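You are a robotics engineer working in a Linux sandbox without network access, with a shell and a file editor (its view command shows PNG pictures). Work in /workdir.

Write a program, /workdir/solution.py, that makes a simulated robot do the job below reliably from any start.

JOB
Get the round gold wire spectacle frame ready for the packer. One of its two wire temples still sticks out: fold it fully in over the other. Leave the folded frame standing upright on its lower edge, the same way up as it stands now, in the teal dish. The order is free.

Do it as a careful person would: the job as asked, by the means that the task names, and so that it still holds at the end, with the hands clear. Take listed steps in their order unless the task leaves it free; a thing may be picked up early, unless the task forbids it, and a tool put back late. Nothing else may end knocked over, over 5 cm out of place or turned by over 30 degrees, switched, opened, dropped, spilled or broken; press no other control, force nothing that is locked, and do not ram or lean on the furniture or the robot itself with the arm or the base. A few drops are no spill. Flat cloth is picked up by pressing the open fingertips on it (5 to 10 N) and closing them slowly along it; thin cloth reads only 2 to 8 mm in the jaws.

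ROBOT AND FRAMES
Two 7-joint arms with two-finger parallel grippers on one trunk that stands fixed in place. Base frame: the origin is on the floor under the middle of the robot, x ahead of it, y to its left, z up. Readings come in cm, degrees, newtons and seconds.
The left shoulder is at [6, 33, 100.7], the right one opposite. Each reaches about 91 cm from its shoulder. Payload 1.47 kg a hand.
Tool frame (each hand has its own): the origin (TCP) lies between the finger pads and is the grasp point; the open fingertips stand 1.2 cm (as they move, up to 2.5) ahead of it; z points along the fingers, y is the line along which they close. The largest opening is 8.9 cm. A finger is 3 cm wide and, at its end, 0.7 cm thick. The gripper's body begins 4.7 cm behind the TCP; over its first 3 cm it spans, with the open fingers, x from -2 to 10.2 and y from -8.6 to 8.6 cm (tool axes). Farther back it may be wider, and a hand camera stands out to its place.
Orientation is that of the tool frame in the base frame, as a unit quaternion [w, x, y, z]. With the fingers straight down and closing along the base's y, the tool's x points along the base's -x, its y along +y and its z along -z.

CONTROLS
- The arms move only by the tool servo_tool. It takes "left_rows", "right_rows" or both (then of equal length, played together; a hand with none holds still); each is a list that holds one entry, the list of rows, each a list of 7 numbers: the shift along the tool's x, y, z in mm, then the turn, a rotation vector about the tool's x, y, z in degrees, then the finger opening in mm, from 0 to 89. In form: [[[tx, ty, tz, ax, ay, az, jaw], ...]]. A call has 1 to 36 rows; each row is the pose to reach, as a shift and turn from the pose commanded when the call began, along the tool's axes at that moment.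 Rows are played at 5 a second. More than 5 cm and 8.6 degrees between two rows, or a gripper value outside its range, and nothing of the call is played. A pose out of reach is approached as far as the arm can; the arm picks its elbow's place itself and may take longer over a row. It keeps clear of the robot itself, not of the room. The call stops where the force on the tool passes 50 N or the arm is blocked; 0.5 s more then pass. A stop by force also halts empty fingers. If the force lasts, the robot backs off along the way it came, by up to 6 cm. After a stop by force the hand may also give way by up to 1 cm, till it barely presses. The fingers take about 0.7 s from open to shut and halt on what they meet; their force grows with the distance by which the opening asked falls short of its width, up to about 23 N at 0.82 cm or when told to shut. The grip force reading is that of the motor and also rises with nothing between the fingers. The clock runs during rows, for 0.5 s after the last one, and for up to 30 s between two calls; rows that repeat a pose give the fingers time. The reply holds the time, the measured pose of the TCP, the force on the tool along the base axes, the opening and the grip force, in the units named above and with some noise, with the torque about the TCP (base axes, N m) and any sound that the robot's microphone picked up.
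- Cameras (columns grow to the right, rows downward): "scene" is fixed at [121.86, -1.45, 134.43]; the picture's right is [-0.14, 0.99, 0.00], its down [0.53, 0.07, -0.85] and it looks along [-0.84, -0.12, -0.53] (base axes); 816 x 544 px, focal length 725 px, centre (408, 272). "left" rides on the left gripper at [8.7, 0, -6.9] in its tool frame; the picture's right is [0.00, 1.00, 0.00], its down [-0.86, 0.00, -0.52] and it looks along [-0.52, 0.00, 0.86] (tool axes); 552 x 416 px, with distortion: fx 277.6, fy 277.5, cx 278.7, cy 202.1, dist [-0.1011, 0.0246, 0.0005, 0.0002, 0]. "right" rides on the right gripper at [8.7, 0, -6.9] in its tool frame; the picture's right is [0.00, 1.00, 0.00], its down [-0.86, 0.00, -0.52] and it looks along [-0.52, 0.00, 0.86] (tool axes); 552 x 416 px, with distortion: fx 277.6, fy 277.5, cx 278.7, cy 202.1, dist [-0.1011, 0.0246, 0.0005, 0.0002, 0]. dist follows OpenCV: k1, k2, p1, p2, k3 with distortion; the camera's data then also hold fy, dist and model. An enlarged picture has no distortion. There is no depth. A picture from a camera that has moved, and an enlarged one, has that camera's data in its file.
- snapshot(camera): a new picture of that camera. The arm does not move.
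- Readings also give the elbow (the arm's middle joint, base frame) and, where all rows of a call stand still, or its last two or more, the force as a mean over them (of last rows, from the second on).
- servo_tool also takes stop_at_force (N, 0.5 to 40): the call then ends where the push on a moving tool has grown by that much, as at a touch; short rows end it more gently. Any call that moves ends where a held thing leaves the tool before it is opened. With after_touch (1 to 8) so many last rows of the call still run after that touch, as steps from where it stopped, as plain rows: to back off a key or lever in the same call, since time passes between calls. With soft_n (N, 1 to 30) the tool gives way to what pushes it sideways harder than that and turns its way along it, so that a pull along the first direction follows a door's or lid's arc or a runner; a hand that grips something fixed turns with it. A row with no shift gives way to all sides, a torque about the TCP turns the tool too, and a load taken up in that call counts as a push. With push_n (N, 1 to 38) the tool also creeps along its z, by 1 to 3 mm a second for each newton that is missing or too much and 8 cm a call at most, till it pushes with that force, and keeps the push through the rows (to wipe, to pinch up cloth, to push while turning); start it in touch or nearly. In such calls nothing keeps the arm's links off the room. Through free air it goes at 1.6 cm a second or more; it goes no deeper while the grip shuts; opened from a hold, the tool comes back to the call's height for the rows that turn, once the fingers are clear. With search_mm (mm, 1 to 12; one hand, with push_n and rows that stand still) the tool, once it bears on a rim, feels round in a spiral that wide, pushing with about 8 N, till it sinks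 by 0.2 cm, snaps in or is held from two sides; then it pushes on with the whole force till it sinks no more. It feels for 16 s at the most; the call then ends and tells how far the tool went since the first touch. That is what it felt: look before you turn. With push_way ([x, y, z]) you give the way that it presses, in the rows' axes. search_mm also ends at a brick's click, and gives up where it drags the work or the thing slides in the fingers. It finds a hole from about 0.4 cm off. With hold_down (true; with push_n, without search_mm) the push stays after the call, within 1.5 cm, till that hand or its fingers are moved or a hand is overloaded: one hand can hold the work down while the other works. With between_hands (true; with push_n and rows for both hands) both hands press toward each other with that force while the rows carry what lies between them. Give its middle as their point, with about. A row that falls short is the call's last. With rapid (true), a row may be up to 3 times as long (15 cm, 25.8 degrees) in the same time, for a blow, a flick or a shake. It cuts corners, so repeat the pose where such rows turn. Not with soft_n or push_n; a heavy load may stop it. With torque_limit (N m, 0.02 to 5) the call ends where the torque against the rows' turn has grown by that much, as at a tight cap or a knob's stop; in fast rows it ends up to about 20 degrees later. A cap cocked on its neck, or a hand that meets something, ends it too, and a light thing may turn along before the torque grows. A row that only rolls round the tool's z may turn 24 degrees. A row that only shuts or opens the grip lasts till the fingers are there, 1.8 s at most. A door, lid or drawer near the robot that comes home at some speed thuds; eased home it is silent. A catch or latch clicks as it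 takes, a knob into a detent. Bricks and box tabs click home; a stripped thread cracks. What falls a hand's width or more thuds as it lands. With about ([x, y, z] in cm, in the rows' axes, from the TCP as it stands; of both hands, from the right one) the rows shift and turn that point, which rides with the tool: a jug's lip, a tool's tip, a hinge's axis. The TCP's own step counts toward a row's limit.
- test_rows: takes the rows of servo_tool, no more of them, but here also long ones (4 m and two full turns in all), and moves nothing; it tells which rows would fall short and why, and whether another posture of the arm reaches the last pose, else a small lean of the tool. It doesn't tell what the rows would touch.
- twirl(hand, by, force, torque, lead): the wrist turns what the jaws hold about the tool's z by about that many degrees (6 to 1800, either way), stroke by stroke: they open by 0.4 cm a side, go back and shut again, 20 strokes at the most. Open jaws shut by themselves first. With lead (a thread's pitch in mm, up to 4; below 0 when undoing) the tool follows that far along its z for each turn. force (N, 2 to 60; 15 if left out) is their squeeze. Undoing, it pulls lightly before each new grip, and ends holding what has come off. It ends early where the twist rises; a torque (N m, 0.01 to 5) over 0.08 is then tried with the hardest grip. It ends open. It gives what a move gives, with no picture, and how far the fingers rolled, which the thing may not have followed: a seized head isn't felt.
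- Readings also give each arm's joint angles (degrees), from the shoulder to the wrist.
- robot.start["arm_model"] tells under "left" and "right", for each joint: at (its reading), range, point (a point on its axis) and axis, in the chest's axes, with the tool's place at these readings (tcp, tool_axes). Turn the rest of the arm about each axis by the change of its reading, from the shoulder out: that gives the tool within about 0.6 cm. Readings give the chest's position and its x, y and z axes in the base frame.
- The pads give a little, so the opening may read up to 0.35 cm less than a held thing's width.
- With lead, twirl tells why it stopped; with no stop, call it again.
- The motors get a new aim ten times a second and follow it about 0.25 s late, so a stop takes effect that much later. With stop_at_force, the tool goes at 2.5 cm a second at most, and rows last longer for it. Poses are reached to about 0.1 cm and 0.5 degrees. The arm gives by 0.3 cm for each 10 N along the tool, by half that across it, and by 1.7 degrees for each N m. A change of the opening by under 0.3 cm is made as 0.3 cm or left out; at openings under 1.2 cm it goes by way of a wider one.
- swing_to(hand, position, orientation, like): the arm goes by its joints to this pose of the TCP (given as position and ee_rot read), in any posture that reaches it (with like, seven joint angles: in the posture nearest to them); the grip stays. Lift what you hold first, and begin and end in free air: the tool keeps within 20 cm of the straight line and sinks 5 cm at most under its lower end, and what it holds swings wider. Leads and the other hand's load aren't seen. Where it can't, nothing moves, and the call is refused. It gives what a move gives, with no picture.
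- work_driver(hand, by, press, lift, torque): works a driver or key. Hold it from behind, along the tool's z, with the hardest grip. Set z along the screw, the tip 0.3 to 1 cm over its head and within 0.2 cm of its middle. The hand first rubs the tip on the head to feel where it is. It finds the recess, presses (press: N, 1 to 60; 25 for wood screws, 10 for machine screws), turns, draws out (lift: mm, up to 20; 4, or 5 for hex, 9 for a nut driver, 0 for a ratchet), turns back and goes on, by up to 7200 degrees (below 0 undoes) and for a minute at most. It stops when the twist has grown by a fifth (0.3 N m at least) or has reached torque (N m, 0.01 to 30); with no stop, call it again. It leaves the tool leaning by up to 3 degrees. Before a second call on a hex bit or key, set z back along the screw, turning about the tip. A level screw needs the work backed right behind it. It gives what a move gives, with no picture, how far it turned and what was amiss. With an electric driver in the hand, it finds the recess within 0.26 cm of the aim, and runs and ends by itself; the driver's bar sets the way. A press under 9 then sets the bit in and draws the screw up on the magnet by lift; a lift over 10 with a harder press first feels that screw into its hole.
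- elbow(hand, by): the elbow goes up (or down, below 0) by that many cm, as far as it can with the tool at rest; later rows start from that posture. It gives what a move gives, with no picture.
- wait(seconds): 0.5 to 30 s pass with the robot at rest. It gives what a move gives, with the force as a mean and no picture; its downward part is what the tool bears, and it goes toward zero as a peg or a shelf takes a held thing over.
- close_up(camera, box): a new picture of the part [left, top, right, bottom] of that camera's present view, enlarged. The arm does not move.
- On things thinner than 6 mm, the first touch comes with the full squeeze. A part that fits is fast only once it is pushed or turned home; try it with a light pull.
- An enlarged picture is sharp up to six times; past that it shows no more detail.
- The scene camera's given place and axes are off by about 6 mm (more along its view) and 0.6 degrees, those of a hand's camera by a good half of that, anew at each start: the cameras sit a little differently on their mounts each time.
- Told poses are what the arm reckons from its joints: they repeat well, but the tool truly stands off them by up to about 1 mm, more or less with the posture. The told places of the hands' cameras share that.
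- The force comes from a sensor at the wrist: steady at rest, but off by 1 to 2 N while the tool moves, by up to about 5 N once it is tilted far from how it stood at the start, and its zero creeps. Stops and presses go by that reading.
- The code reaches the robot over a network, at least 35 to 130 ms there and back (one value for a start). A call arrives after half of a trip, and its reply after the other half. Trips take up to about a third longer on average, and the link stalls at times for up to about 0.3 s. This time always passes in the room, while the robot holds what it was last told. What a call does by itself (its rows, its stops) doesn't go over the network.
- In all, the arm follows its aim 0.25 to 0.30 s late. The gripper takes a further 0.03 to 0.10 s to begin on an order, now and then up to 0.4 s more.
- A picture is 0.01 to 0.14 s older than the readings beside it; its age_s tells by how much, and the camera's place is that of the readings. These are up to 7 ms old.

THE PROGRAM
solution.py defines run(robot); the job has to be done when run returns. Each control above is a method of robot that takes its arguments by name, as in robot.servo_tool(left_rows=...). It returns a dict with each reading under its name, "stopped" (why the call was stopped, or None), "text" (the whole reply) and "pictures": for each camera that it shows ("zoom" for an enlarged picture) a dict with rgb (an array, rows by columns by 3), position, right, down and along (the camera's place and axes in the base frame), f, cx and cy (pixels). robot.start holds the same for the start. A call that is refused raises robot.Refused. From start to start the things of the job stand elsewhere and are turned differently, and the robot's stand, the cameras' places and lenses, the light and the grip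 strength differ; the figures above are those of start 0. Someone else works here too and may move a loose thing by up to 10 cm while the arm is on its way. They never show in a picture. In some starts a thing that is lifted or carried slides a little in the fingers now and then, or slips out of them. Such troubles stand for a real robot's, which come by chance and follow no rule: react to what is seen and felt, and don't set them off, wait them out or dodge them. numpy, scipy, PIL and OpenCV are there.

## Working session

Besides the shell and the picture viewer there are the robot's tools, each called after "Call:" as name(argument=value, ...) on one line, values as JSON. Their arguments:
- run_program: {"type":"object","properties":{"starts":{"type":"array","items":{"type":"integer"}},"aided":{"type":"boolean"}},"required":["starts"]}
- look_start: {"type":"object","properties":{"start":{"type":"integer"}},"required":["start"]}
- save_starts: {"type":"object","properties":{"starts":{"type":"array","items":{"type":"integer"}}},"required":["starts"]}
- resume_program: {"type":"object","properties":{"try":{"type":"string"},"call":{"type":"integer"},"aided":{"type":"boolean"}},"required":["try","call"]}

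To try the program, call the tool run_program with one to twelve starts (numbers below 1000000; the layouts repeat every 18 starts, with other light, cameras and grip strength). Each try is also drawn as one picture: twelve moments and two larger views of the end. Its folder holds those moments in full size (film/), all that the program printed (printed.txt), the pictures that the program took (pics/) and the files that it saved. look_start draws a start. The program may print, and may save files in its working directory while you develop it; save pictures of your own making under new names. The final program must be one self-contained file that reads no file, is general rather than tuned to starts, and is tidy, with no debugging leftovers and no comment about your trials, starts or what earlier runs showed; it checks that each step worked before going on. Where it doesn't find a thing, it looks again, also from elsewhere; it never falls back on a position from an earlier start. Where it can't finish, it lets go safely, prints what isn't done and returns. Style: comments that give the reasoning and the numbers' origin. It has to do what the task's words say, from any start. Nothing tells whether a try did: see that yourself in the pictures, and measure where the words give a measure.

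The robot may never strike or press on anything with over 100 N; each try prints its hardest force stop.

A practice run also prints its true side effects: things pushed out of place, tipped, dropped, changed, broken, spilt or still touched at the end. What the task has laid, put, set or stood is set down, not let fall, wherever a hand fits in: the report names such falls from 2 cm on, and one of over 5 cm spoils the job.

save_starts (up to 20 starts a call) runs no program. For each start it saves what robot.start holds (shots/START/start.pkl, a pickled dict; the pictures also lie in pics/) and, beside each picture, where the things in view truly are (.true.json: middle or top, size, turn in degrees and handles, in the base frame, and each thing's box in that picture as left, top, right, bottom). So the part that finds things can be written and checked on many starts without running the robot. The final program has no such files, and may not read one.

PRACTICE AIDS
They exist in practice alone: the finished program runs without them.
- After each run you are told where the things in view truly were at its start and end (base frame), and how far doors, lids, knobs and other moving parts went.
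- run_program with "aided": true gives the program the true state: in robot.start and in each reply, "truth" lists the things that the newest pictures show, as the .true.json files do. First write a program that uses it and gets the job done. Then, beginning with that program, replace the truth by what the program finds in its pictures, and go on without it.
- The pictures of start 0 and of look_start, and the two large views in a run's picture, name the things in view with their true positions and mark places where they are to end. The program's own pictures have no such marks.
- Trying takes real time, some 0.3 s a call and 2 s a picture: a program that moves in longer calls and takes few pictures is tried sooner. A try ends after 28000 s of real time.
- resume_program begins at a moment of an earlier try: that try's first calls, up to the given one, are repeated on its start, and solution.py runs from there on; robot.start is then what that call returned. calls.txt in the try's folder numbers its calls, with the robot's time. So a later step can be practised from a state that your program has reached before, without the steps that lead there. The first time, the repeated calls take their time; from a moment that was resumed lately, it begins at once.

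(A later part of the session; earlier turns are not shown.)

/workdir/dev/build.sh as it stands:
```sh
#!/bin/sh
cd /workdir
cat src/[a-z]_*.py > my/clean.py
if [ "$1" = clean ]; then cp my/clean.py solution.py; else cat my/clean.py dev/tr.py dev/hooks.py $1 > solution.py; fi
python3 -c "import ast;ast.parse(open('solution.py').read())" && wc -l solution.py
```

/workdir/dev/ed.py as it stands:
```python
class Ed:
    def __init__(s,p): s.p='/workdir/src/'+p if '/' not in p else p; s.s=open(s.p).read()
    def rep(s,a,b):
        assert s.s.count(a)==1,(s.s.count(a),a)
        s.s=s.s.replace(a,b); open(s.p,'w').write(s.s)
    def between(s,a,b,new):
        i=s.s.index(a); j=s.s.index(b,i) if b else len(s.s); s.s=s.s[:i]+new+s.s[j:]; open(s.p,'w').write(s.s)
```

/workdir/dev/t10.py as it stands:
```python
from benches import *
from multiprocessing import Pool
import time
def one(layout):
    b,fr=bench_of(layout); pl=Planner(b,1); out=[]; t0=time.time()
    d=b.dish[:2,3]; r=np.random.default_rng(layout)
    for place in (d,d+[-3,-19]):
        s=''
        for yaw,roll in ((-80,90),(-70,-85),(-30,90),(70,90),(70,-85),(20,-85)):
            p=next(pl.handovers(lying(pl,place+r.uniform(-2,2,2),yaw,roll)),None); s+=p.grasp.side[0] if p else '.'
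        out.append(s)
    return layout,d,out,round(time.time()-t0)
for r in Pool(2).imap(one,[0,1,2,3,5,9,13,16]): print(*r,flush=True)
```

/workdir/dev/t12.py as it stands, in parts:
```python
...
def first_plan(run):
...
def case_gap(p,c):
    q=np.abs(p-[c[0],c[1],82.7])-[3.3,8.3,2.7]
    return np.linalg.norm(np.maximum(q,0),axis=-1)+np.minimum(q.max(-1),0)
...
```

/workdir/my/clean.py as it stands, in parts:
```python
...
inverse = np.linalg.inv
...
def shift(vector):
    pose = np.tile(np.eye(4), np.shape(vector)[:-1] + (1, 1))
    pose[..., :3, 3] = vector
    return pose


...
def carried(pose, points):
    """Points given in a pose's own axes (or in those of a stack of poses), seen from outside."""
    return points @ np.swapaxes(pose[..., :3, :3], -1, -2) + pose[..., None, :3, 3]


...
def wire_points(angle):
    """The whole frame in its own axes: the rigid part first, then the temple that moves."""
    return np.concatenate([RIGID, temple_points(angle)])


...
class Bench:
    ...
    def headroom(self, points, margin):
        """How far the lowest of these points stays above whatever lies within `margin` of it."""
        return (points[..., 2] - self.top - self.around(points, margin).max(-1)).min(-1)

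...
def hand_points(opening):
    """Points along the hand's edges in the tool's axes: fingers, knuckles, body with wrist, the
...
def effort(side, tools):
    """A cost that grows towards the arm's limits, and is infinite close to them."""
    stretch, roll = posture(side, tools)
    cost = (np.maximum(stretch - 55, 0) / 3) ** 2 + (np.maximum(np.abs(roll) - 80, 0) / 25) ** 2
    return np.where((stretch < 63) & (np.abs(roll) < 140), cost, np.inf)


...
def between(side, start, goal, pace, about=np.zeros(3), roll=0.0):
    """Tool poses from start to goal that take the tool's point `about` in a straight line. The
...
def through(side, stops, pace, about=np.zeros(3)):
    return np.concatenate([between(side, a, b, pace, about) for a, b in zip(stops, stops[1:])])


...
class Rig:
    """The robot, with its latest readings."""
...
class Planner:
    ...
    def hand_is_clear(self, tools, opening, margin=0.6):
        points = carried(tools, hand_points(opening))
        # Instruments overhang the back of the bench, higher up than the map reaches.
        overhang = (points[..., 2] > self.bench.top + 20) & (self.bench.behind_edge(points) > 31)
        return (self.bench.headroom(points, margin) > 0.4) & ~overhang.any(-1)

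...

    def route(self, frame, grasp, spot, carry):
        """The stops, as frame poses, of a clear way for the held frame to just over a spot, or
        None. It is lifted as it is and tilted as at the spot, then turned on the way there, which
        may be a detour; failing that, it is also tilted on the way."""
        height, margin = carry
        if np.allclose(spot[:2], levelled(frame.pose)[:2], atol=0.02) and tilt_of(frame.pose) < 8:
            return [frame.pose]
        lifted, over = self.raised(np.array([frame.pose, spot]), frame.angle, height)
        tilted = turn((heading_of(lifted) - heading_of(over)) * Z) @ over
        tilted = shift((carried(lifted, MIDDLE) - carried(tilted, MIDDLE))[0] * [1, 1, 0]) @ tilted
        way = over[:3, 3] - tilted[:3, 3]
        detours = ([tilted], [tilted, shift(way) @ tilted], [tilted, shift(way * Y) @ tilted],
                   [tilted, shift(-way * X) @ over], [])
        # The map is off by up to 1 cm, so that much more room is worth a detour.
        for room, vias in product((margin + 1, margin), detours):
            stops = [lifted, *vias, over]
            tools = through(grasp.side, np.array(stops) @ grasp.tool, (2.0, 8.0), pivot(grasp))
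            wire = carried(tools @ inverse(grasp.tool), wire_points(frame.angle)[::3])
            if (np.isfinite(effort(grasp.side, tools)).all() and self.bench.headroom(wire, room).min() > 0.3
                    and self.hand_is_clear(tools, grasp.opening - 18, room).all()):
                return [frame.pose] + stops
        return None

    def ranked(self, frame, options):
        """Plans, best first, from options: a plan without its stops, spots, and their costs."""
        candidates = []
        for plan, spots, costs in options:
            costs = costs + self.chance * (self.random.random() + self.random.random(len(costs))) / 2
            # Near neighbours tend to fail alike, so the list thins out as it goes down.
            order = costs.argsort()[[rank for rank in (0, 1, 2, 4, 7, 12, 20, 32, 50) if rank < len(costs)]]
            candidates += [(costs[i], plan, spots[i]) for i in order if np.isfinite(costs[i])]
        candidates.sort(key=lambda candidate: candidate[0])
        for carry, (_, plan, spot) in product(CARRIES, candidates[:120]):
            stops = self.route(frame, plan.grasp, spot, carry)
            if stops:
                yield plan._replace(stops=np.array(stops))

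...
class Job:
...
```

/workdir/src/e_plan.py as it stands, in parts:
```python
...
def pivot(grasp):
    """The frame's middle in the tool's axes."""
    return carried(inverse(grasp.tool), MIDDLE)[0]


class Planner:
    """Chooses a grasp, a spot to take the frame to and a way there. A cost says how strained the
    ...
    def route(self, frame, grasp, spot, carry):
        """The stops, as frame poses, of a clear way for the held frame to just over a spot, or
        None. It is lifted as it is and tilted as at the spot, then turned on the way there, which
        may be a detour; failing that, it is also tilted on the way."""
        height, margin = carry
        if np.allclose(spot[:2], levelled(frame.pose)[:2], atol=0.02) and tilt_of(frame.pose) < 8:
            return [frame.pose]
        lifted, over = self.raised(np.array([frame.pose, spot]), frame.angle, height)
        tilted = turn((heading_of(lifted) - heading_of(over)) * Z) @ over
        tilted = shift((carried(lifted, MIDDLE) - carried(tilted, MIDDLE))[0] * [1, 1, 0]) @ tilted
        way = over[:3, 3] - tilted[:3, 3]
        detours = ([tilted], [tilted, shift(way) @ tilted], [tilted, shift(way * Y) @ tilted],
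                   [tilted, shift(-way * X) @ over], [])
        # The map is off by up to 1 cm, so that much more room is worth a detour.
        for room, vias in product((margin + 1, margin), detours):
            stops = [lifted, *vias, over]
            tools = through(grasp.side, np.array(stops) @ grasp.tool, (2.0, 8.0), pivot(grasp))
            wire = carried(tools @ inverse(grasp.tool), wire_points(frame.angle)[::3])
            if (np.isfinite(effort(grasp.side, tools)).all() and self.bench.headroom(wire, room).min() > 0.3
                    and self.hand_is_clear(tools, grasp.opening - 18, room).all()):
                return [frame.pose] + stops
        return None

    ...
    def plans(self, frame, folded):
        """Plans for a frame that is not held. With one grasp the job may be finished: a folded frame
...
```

View /workdir/runs/028_start49564/film.png

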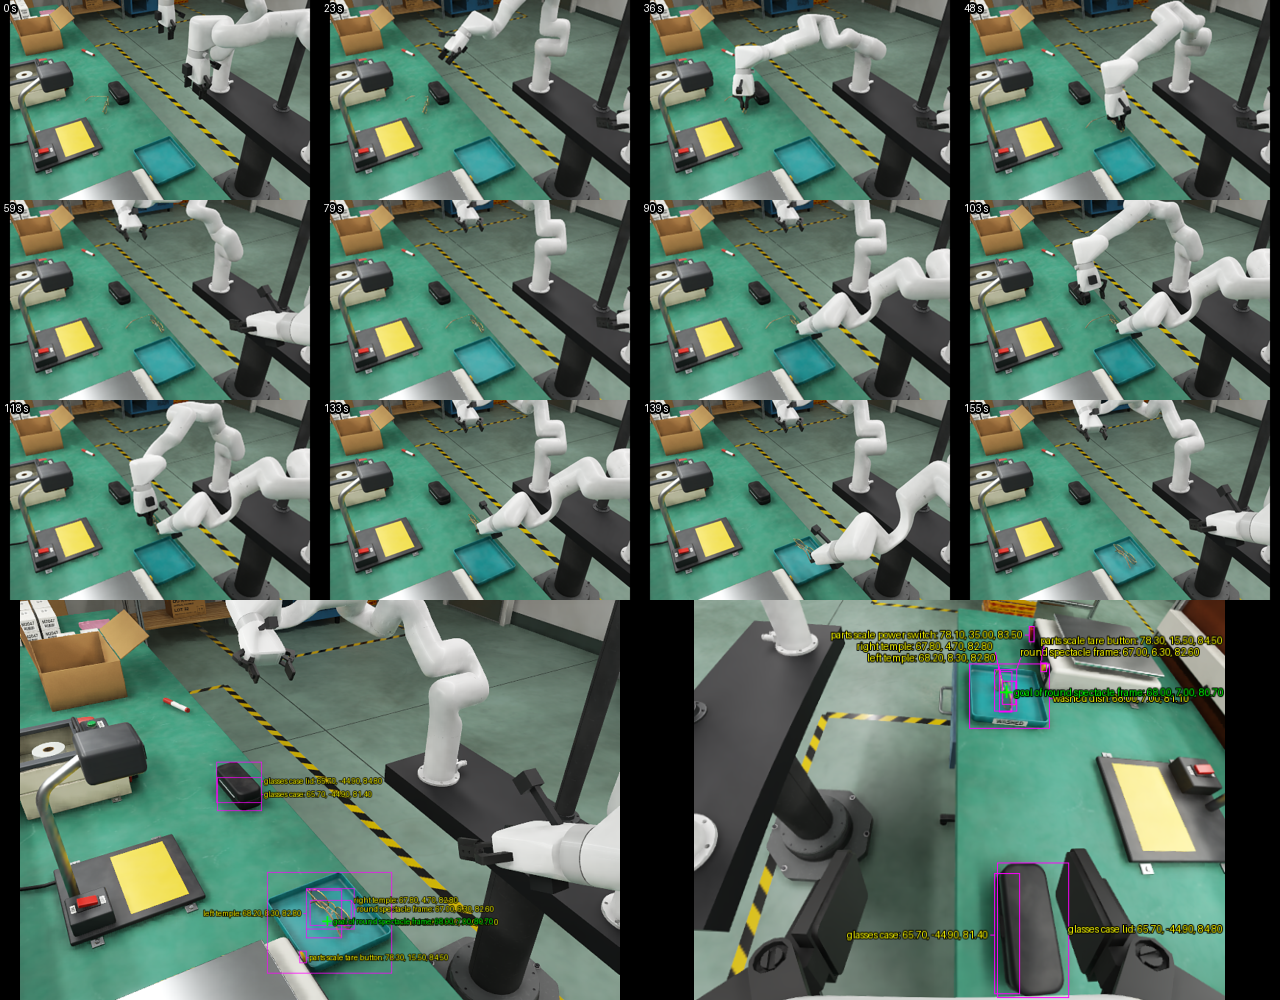

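```bash
cd /workdir; cp solution.py my/solution_run028.py; sed -n 8,32p runs/028_start49564/calls.txt | tr '\n' ';'; echo
cat my/clean.py > solution.py; cat >> solution.py <<'EOF'


def run(robot):
    """Practice probe: the same job, split into short calls, with the case's true place after each."""
    class Stop(Exception):
        pass

    def case(tag, side):
        reply = robot.snapshot(camera="scene")
        found = [(t["centre"], t.get("yaw")) for t in reply["truth"] if t["name"].startswith("glasses case")]
        frame = [t["centre"] for t in reply["truth"] if t["name"].startswith("round")]
        print(tag, side, job.rig.readings[side + "_position"], job.rig.readings[side + "_grip_width"], found, frame)

    play, jaws = Rig.play, Rig.move_jaws

    def split_play(self, side, poses, **options):
        carrying = job.grasp is not None
        step = 2 if carrying else 40
        for first in range(0, len(poses), step):
            stopped = play(self, side, poses[first:first + step], **options)
            if side == "right":
                case("carry" if carrying else "move", side)
            if stopped:
                return stopped
            if carrying and first > 14:
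                raise Stop

    def told_jaws(self, side, openings):
        stopped = jaws(self, side, openings)
        case("jaws", side)
        return stopped

    Rig.play, Rig.move_jaws = split_play, told_jaws
    job = Job(robot)
    with suppress(Stop):
        job.run()
EOF
```

```text
8 16.2 s close_up;9 16.3 s close_up;10 18.5 s servo_tool;11 22.7 s servo_tool;12 22.9 s snapshot;13 22.9 s close_up;14 25.7 s test_rows;15 29.0 s servo_tool;16 29.1 s test_rows;17 29.2 s snapshot;18 29.2 s close_up;19 30.3 s servo_tool;20 33.9 s servo_tool;21 35.9 s servo_tool;22 42.7 s servo_tool;23 42.8 s snapshot;24 42.8 s snapshot;25 42.9 s snapshot;26 43.0 s close_up;27 43.1 s close_up;28 43.2 s close_up;29 45.2 s servo_tool;30 48.3 s servo_tool;31 49.5 s servo_tool;32 52.3 s servo_tool;
```

Call:
run_program(starts=[49564], aided=true)

```text
start 49564: the program ran to its end; ended at 49 s after 47 calls; force stops 0; side effects: gold frame is still touched; gold frame arm a is still touched; picture: runs/029_start49564/film.png
truly, at the start (base frame, cm): left temple middle [79.8, -48.2, 82.4], turned to 90.0 degrees (shut 8.0, open 90.0); round spectacle frame middle [75.7, -38.0, 82.2], turned -121.0 degrees; washed dish middle [68.0, 7.0, 81.1], turned 0.0 degrees; parts scale tare button middle [78.3, 15.5, 84.5], slid to -0.0 (shut 0.0, open 0.4); glasses case lid middle [66.0, -45.0, 84.8], turned to -0.0 degrees (shut 0.0, open 100.0); glasses case middle [66.0, -45.0, 81.4], turned -90.0 degrees; white inner box middle [64.0, 10.8, 64.8], turned -90.0 degrees
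truly, at the end (base frame, cm): left temple middle [79.8, -32.8, 86.3], turned to 90.0 degrees (shut 8.0, open 90.0); round spectacle frame middle [75.4, -22.7, 86.2], turned -120.0 degrees; washed dish middle [68.0, 7.0, 81.1], turned 0.0 degrees; right temple middle [74.9, -24.5, 86.3], turned to -0.0 degrees (shut 0.0, open 90.0); glasses case lid middle [66.0, -45.0, 84.8], turned to -0.0 degrees (shut 0.0, open 100.0); glasses case middle [66.0, -45.0, 81.4], turned -90.0 degrees; bar code reader power switch middle [108.9, -16.0, 85.8], turned to -0.0 degrees (shut 0.0, open 20.0); parts scale tare button middle [78.3, 15.5, 84.5], slid to -0.0 (shut 0.0, open 0.4); label printer power switch middle [90.2, -62.2, 84.1], turned to -0.0 degrees (shut 0.0, open 20.0)
truly, parts that move: left temple turns from 8 (shut) to 90 (open) degrees: 90 at the start, 90 to 90 on the way, 90 at the end; parts scale tare button slides from 0 (shut) to 4 (open) mm: -0 at the start, -0 to -0 on the way, -0 at the end; glasses case lid turns from 0 (shut) to 100 (open) degrees: -0 at the start, -0 to -0 on the way, -0 at the end; parts scale power switch turns from 0 (shut) to 20 (open) degrees: -0 at the start, -0 to -0 on the way, -0 at the end; right temple turns from 0 (shut) to 90 (open) degrees: 0 at the start, 0 to 0 on the way, -0 at the end; label printer power switch turns from 0 (shut) to 20 (open) degrees: -0 at the start, -0 to -0 on the way, -0 at the end; bar code reader power switch turns from 0 (shut) to 20 (open) degrees: -0 at the start, -0 to -0 on the way, -0 at the end; label printer print button slides from 0 (shut) to 4 (open) mm: -0 at the start, -0 to -0 on the way, -0 at the end
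move right [51.62, -45.61, 111.2] 8.88 [([66.0, -45.0, 84.8], None), ([66.0, -45.0, 81.4], -90.0)] [[75.7, -38.0, 82.2]]
move right [53.32, -45.94, 111.1] 8.88 [([66.0, -45.0, 84.8], None), ([66.0, -45.0, 81.4], -90.0)] [[75.7, -38.0, 82.2]]
move right [61.54, -43.92, 102.19] 8.88 [([66.0, -45.0, 84.8], None), ([66.0, -45.0, 81.4], -90.0)] [[75.7, -38.0, 82.2]]
move right [75.33, -38.23, 90.89] 8.88 [([66.0, -45.0, 84.8], None), ([66.0, -45.0, 81.4], -90.0)] [[75.7, -38.0, 82.2]]
move right [75.6, -38.25, 90.96] 3.07 [([66.0, -45.0, 84.8], None), ([66.0, -45.0, 81.4], -90.0)] [[75.7, -38.0, 82.2]]
move right [77.11, -35.78, 84.6] 3.07 [([66.0, -45.0, 84.8], None), ([66.0, -45.0, 81.4], -90.0)] [[75.7, -38.0, 82.2]]
jaws right [77.13, -35.74, 84.64] 1.08 [([66.0, -45.0, 84.8], None), ([66.0, -45.0, 81.4], -90.0)] [[75.8, -38.1, 82.2]]
carry right [76.95, -35.69, 86.63] 1.08 [([66.0, -45.0, 84.8], None), ([66.0, -45.0, 81.4], -90.0)] [[75.6, -38.0, 84.2]]
carry right [76.85, -35.65, 88.62] 1.08 [([66.0, -45.0, 84.8], None), ([66.0, -45.0, 81.4], -90.0)] [[75.5, -38.0, 86.2]]
carry right [76.73, -34.42, 88.61] 1.08 [([66.0, -45.0, 84.8], None), ([66.0, -45.0, 81.4], -90.0)] [[75.4, -36.8, 86.2]]
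carry right [76.8, -32.2, 88.68] 1.08 [([66.0, -45.0, 84.8], None), ([66.0, -45.0, 81.4], -90.0)] [[75.5, -34.5, 86.2]]
carry right [76.83, -29.64, 88.55] 1.08 [([66.0, -45.0, 84.8], None), ([66.0, -45.0, 81.4], -90.0)] [[75.4, -32.0, 86.0]]
carry right [76.76, -27.43, 88.68] 1.08 [([66.0, -45.0, 84.8], None), ([66.0, -45.0, 81.4], -90.0)] [[75.4, -29.8, 86.2]]
carry right [76.79, -25.05, 88.56] 1.08 [([66.0, -45.0, 84.8], None), ([66.0, -45.0, 81.4], -90.0)] [[75.5, -27.4, 86.1]]
carry right [76.75, -22.73, 88.68] 1.08 [([66.0, -45.0, 84.8], None), ([66.0, -45.0, 81.4], -90.0)] [[75.4, -25.0, 86.2]]
carry right [76.82, -20.31, 88.62] 1.08 [([66.0, -45.0, 84.8], None), ([66.0, -45.0, 81.4], -90.0)] [[75.4, -22.7, 86.2]]
```

```bash
cd /workdir; cat > solution.py <<'EOF'
def run(robot):
    reply = robot.snapshot(camera="scene")
    print(reply["right_position"], [(t["centre"], t.get("yaw")) for t in reply["truth"] if t["name"].startswith("glasses case")])
EOF
```

```text
(no output)
```

Call:
resume_program(try="028_start49564", call=21, aided=true)

```text
start 49564: the program crashed; ended at 36 s after 1 calls; force stops 0; side effects: gold frame is still touched; gold frame arm a is still touched; picture: runs/030_start49564/film.png
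truly, at the start (base frame, cm): left temple middle [79.8, -48.2, 82.4], turned to 90.0 degrees (shut 8.0, open 90.0); round spectacle frame middle [75.7, -38.0, 82.2], turned -121.0 degrees; washed dish middle [68.0, 7.0, 81.1], turned 0.0 degrees; parts scale tare button middle [78.3, 15.5, 84.5], slid to -0.0 (shut 0.0, open 0.4); glasses case lid middle [66.0, -45.0, 84.8], turned to -0.0 degrees (shut 0.0, open 100.0); glasses case middle [66.0, -45.0, 81.4], turned -90.0 degrees; white inner box middle [64.0, 10.8, 64.8], turned -90.0 degrees
truly, at the end (base frame, cm): left temple middle [80.2, -48.2, 82.4], turned to 90.0 degrees (shut 8.0, open 90.0); round spectacle frame middle [75.8, -38.1, 82.2], turned -120.0 degrees; washed dish middle [68.0, 7.0, 81.1], turned 0.0 degrees; right temple middle [75.4, -39.8, 82.4], turned to -0.0 degrees (shut 0.0, open 90.0); glasses case lid middle [66.0, -45.0, 84.8], turned to -0.0 degrees (shut 0.0, open 100.0); glasses case middle [66.0, -45.0, 81.4], turned -90.0 degrees; bar code reader power switch middle [108.9, -16.0, 85.8], turned to -0.0 degrees (shut 0.0, open 20.0)
truly, parts that move: left temple turns from 8 (shut) to 90 (open) degrees: 90 at the start, 90 to 90 on the way, 90 at the end; parts scale tare button slides from 0 (shut) to 4 (open) mm: -0 at the start, -0 to -0 on the way, -0 at the end; glasses case lid turns from 0 (shut) to 100 (open) degrees: -0 at the start, -0 to -0 on the way, -0 at the end; parts scale power switch turns from 0 (shut) to 20 (open) degrees: -0 at the start, -0 to -0 on the way, -0 at the end; right temple turns from 0 (shut) to 90 (open) degrees: 0 at the start, 0 to 0 on the way, -0 at the end; label printer power switch turns from 0 (shut) to 20 (open)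 degrees: -0 at the start, -0 to -0 on the way, -0 at the end; bar code reader power switch turns from 0 (shut) to 20 (open) degrees: -0 at the start, -0 to -0 on the way, -0 at the end; label printer print button slides from 0 (shut) to 4 (open) mm: -0 at the start, -0 to -0 on the way, -0 at the end
Traceback (most recent call last):
  File "solution.py", line 3, in run
    print(reply["right_position"], [(t["centre"], t.get("yaw")) for t in reply["truth"] if t["name"].startswith("glasses case")])
          ~~~~~^^^^^^^^^^^^^^^^^^
KeyError: 'right_position'
```

Call:
resume_program(try="028_start49564", call=22, aided=true)

```text
start 49564: the program crashed; ended at 43 s after 1 calls; force stops 0; side effects: gold frame is still touched; gold frame arm a is still touched; picture: runs/031_start49564/film.png
truly, at the start (base frame, cm): left temple middle [79.8, -48.2, 82.4], turned to 90.0 degrees (shut 8.0, open 90.0); round spectacle frame middle [75.7, -38.0, 82.2], turned -121.0 degrees; washed dish middle [68.0, 7.0, 81.1], turned 0.0 degrees; parts scale tare button middle [78.3, 15.5, 84.5], slid to -0.0 (shut 0.0, open 0.4); glasses case lid middle [66.0, -45.0, 84.8], turned to -0.0 degrees (shut 0.0, open 100.0); glasses case middle [66.0, -45.0, 81.4], turned -90.0 degrees; white inner box middle [64.0, 10.8, 64.8], turned -90.0 degrees
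truly, at the end (base frame, cm): left temple middle [69.5, -19.2, 86.0], turned to 89.7 degrees (shut 8.0, open 90.0); round spectacle frame middle [60.4, -13.0, 86.0], turned -88.0 degrees; washed dish middle [68.0, 7.0, 81.1], turned 0.0 degrees; right temple middle [61.0, -14.7, 86.1], turned to -0.0 degrees (shut 0.0, open 90.0); parts scale tare button middle [78.3, 15.5, 84.5], slid to -0.0 (shut 0.0, open 0.4); white inner box middle [64.0, 10.8, 64.8], turned -90.0 degrees; glasses case lid middle [65.7, -44.9, 84.8], turned to -0.0 degrees (shut 0.0, open 100.0); glasses case middle [65.7, -44.9, 81.4], turned -88.0 degrees; packing bench left drawer middle [72.0, 20.0, 64.8], slid to 0.0 (shut 0.0, open 34.0)
truly, parts that move: left temple turns from 8 (shut) to 90 (open) degrees: 90 at the start, 89.7 to 90 on the way, 89.7 at the end; parts scale tare button slides from 0 (shut) to 4 (open) mm: -0 at the start, -0 to -0 on the way, -0 at the end; glasses case lid turns from 0 (shut) to 100 (open) degrees: -0 at the start, -0 to -0 on the way, -0 at the end; right temple turns from 0 (shut) to 90 (open) degrees: -0 at the start, -0 to -0 on the way, -0 at the end; bar code reader power switch turns from 0 (shut) to 20 (open) degrees: -0 at the start, -0 to -0 on the way, -0 at the end; packing bench left drawer slides from 0 (shut) to 340 (open) mm: 0 at the start, 0 to 0 on the way, 0 at the end
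Traceback (most recent call last):
  File "solution.py", line 3, in run
    print(reply["right_position"], [(t["centre"], t.get("yaw")) for t in reply["truth"] if t["name"].startswith("glasses case")])
          ~~~~~^^^^^^^^^^^^^^^^^^
KeyError: 'right_position'
```

```bash
cd /workdir; cat > dev/t14.py <<'EOF'
from t12 import *
import glob
from multiprocessing import Pool
RUNS={'023_start568':(66,-45),'028_start49564':(66,-45),'027_start568':(66,-45),'028_start48609':(71,-40),'023_start549':(71,-40),'028_start54339':(66,-50),'024_start21332':(66,-40)}
def one(r):
    c=RUNS[r]; b,fr,plan=first_plan('/workdir/runs/'+r); out=[]; t=time.time()
    for plan in islice(Planner(b,0).plans(fr,False),14):
        g=plan.grasp
        if len(plan.stops)<2: continue
        tools=through(g.side,plan.stops[1:]@g.tool,(0.5,2),pivot(g))
        out.append(min(case_gap(carried(tools@inverse(g.tool),wire_points(fr.angle)),c).min(),case_gap(carried(tools,hand_points(8)),c).min()))
    return r,np.round(out,1),round(time.time()-t,1)
for r in Pool(2).imap(one,RUNS): print(*r)
EOF
echo before; python3 dev/t14.py | grep -v "plan time"
dev/edit <<'EOF'
from ed import Ed
e=Ed('e_plan.py')
e.rep('''        # The map is off by up to 1 cm, so that much more room is worth a detour.
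        for room, vias in product((margin + 1, margin), detours):''','''        # Far, slanting views put edges up to 2 cm off in the map, so more room is worth a detour.
        for room, vias in product((margin + 2.5, margin + 1, margin), detours):''')
EOF
dev/build.sh clean; echo after; python3 dev/t14.py | grep -v "plan time"
```

```text
before
023_start568 [3.5 3.5 0.6 1.6 3.5 3.5 0.2 3.5 0.3 0.6 0.6 3.5 0.6 3.5] 2.3
028_start49564 [0.9 0.3 0.1 3.3 0.9 0.3 0.3 0.9 0.9 0.1 0.3 0.1 0.6 0.1] 2.0
027_start568 [3.5 3.5 3.5 1.8 3.5 3.5 0.3 3.5 0.3 0.6 3.5 3.5 3.5 3.5] 2.3
028_start48609 [2.1 2.1 2.1 2.1 2.1 2.1 2.1 2.1 4.8 4.8 4.8 4.8 4.8 4.8] 1.3
023_start549 [4.4 4.4 4.4 4.4 4.3 4.3] 1.3
028_start54339 [2.  2.  2.  2.  2.  2.  2.  2.  2.  2.  2.  1.7 2.  2. ] 2.7
024_start21332 [0.9 0.9 0.9 0.9 0.9 0.9 0.9 0.9 0.9 0.7 0.9 0.9 0.9 0.9] 2.8
1310 solution.py
after
023_start568 [3.5 3.5 0.6 1.6 3.5 3.5 0.2 3.5 0.3 0.6 0.6 3.5 0.6 3.5] 2.4
028_start49564 [3.3 3.3 3.3 3.3 3.3 3.3 0.3 0.9 3.3 3.3 3.3 0.1 3.3 3.3] 2.1
027_start568 [3.5 3.5 3.5 1.8 3.5 3.5 0.3 3.5 0.3 0.6 3.5 3.5 3.5 3.5] 2.6
028_start48609 [2.1 2.1 2.1 2.1 2.1 2.1 2.1 2.1 4.8 4.8 4.8 4.8 4.8 4.8] 1.5
023_start549 [4.4 4.4 4.4 4.4 4.3 4.3] 1.4
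028_start54339 [2.  2.  2.  2.  2.  2.  2.  2.  2.  2.  2.  1.7 2.  2. ] 2.8
024_start21332 [0.9 0.9 0.9 0.9 0.9 0.9 0.9 0.9 0.9 0.7 0.9 0.9 0.9 0.9] 2.9
```

```bash
cd /workdir; dev/edit <<'EOF'
from ed import Ed
e=Ed('e_plan.py')
e.between('''        detours = ([tilted], [tilted, shift(way) @ tilted]''','''    def ranked(self''','''        detours = ([tilted], [tilted, shift(way) @ tilted], [tilted, shift(way * Y) @ tilted],
                   [tilted, shift(-way * X) @ over], [])
        costs = [price + self.carrying_cost(frame, grasp, [lifted, *vias, over], margin)
                 for price, vias in zip((0, 1, 1, 1, 100), detours)]
        return [frame.pose, lifted, *detours[np.argmin(costs)], over] if np.isfinite(min(costs)) else None

''')
e.rep('''    def route(self, frame, grasp, spot, carry):
''','''    def carrying_cost(self, frame, grasp, stops, margin):
        """The number of steps on a way at which the hand or the frame passes close by something.
        They are worth avoiding, as far, slanting views put edges up to 2 cm off in the map."""
        tools = through(grasp.side, np.array(stops) @ grasp.tool, (2.0, 8.0), pivot(grasp))
        wire = carried(tools @ inverse(grasp.tool), wire_points(frame.angle)[::3])

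        def steps_within(room):
            return np.sum((self.bench.headroom(wire, room) < 0.3)
                          | ~self.hand_is_clear(tools, grasp.opening - 18, room))

        if not np.isfinite(effort(grasp.side, tools)).all() or steps_within(margin):
            return np.inf
        return steps_within(margin + 1) + steps_within(margin + 2.5)

    def route(self, frame, grasp, spot, carry):
''')
e.rep('''        height, margin = carry
        if np.allclose''','''        height, margin = carry
        if np.allclose''')
EOF
dev/build.sh clean; sed -n '/def carrying_cost/,/def ranked/p' solution.py; python3 dev/t14.py | grep -v "plan time"; cd dev; time python3 t10.py; cp ../my/clean.py ../my/clean_new.py; cp ../my/solution_run028.py ../my/clean.py; echo "previous version"; time python3 t10.py; cp ../my/clean_new.py ../my/clean.py; md5sum ../my/clean.py ../solution.py
```

```text
1318 solution.py
    def carrying_cost(self, frame, grasp, stops, margin):
        """The number of steps on a way at which the hand or the frame passes close by something.
        They are worth avoiding, as far, slanting views put edges up to 2 cm off in the map."""
        tools = through(grasp.side, np.array(stops) @ grasp.tool, (2.0, 8.0), pivot(grasp))
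        wire = carried(tools @ inverse(grasp.tool), wire_points(frame.angle)[::3])

        def steps_within(room):
            return np.sum((self.bench.headroom(wire, room) < 0.3)
                          | ~self.hand_is_clear(tools, grasp.opening - 18, room))

        if not np.isfinite(effort(grasp.side, tools)).all() or steps_within(margin):
            return np.inf
        return steps_within(margin + 1) + steps_within(margin + 2.5)

    def route(self, frame, grasp, spot, carry):
        """The stops, as frame poses, of a clear way for the held frame to just over a spot, or
        None. It is lifted as it is and tilted as at the spot, then turned on the way there, which
        may be a detour; failing that, it is also tilted on the way."""
        height, margin = carry
        if np.allclose(spot[:2], levelled(frame.pose)[:2], atol=0.02) and tilt_of(frame.pose) < 8:
            return [frame.pose]
        lifted, over = self.raised(np.array([frame.pose, spot]), frame.angle, height)
        tilted = turn((heading_of(lifted) - heading_of(over)) * Z) @ over
        tilted = shift((carried(lifted, MIDDLE) - carried(tilted, MIDDLE))[0] * [1, 1, 0]) @ tilted
        way = over[:3, 3] - tilted[:3, 3]
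        detours = ([tilted], [tilted, shift(way) @ tilted], [tilted, shift(way * Y) @ tilted],
                   [tilted, shift(-way * X) @ over], [])
        costs = [price + self.carrying_cost(frame, grasp, [lifted, *vias, over], margin)
                 for price, vias in zip((0, 1, 1, 1, 100), detours)]
        return [frame.pose, lifted, *detours[np.argmin(costs)], over] if np.isfinite(min(costs)) else None

    def ranked(self, frame, options):
023_start568 [3.5 3.5 3.5 3.5 3.5 3.5 0.2 3.5 0.3 0.6 3.5 3.5 3.5 3.5] 2.5
028_start49564 [3.3 3.3 3.3 3.3 3.3 3.3 0.3 0.9 3.3 3.3 3.3 0.1 3.3 3.3] 2.4
027_start568 [3.5 3.5 3.5 3.5 3.5 3.5 0.3 3.5 0.3 0.6 3.5 3.5 3.5 3.5] 2.5
028_start48609 [2.1 2.1 2.1 2.1 2.1 2.1 2.1 2.1 4.8 4.8 4.8 4.8 4.8 4.8] 1.4
023_start549 [4.4 4.4 4.4 4.4 4.3 4.3] 1.2
028_start54339 [2.  2.  2.  2.  2.  2.  2.  2.  2.  2.  2.  1.7 2.  2. ] 3.2
024_start21332 [0.9 0.9 0.9 0.9 0.9 0.9 0.9 0.9 0.9 0.7 0.9 0.9 0.9 0.9] 3.0
0 [68.  2.] ['lrllrr', 'rrrrrr'] 61
1 [73. 12.] ['lll..l', 'rrlrrr'] 42
2 [68. 12.] ['llllll', 'rrlrrr'] 59
3 [63. 17.] ['llllll', 'rrllrr'] 75
5 [53. 12.] ['lrlllr', 'rrllrr'] 109
9 [73. 12.] ['lll.rl', 'rllrrr'] 38
previous version
0 [68.  2.] ['lrllrr', 'rrrrrr'] 59
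1 [73. 12.] ['lll..l', 'rrlrrr'] 39
2 [68. 12.] ['llllll', 'rrlrrr'] 59
3 [63. 17.] ['llllll', 'rrllrr'] 75
5 [53. 12.] ['lrlllr', 'rrllrr'] 104
9 [73. 12.] ['lll.rl', 'rllrrr'] 38
c0cf9d3ab0477a06dca6f0509caeef5b  ../my/clean.py
c0cf9d3ab0477a06dca6f0509caeef5b  ../solution.pymultiprocessing.pool.RemoteTraceback: 
"""
Traceback (most recent call last):
  File "/workdir/dev/t10.py", line 5, in one
    b,fr=bench_of(layout); pl=Planner(b,1); out=[]; t0=time.time()
         ~~~~~~~~^^^^^^^^
  File "/workdir/dev/benches.py", line 9, in bench_of
    fs=sorted(glob.glob(RUNS[layout]+'/p[0-9]*.pkl')); V=[];T={}
                        ~~~~^^^^^^^^
KeyError: 13
"""

The above exception was the direct cause of the following exception:

Traceback (most recent call last):
  File "/workdir/dev/t10.py", line 13, in <module>
    for r in Pool(2).imap(one,[0,1,2,3,5,9,13,16]): print(*r,flush=True)
             ~~~~~~~~~~~~^^^^^^^^^^^^^^^^^^^^^^^^^
KeyError: 13

real	3m30.232s
user	6m14.908s
sys	0m39.945s
multiprocessing.pool.RemoteTraceback: 
"""
Traceback (most recent call last):
  File "/workdir/dev/t10.py", line 5, in one
    b,fr=bench_of(layout); pl=Planner(b,1); out=[]; t0=time.time()
         ~~~~~~~~^^^^^^^^
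  File "/workdir/dev/benches.py", line 9, in bench_of
    fs=sorted(glob.glob(RUNS[layout]+'/p[0-9]*.pkl')); V=[];T={}
                        ~~~~^^^^^^^^
KeyError: 13
"""

The above exception was the direct cause of the following exception:

Traceback (most recent call last):
  File "/workdir/dev/t10.py", line 13, in <module>
    for r in Pool(2).imap(one,[0,1,2,3,5,9,13,16]): print(*r,flush=True)
             ~~~~~~~~~~~~^^^^^^^^^^^^^^^^^^^^^^^^^
KeyError: 13

real	3m22.683s
user	5m59.322s
sys	0m40.450s
```

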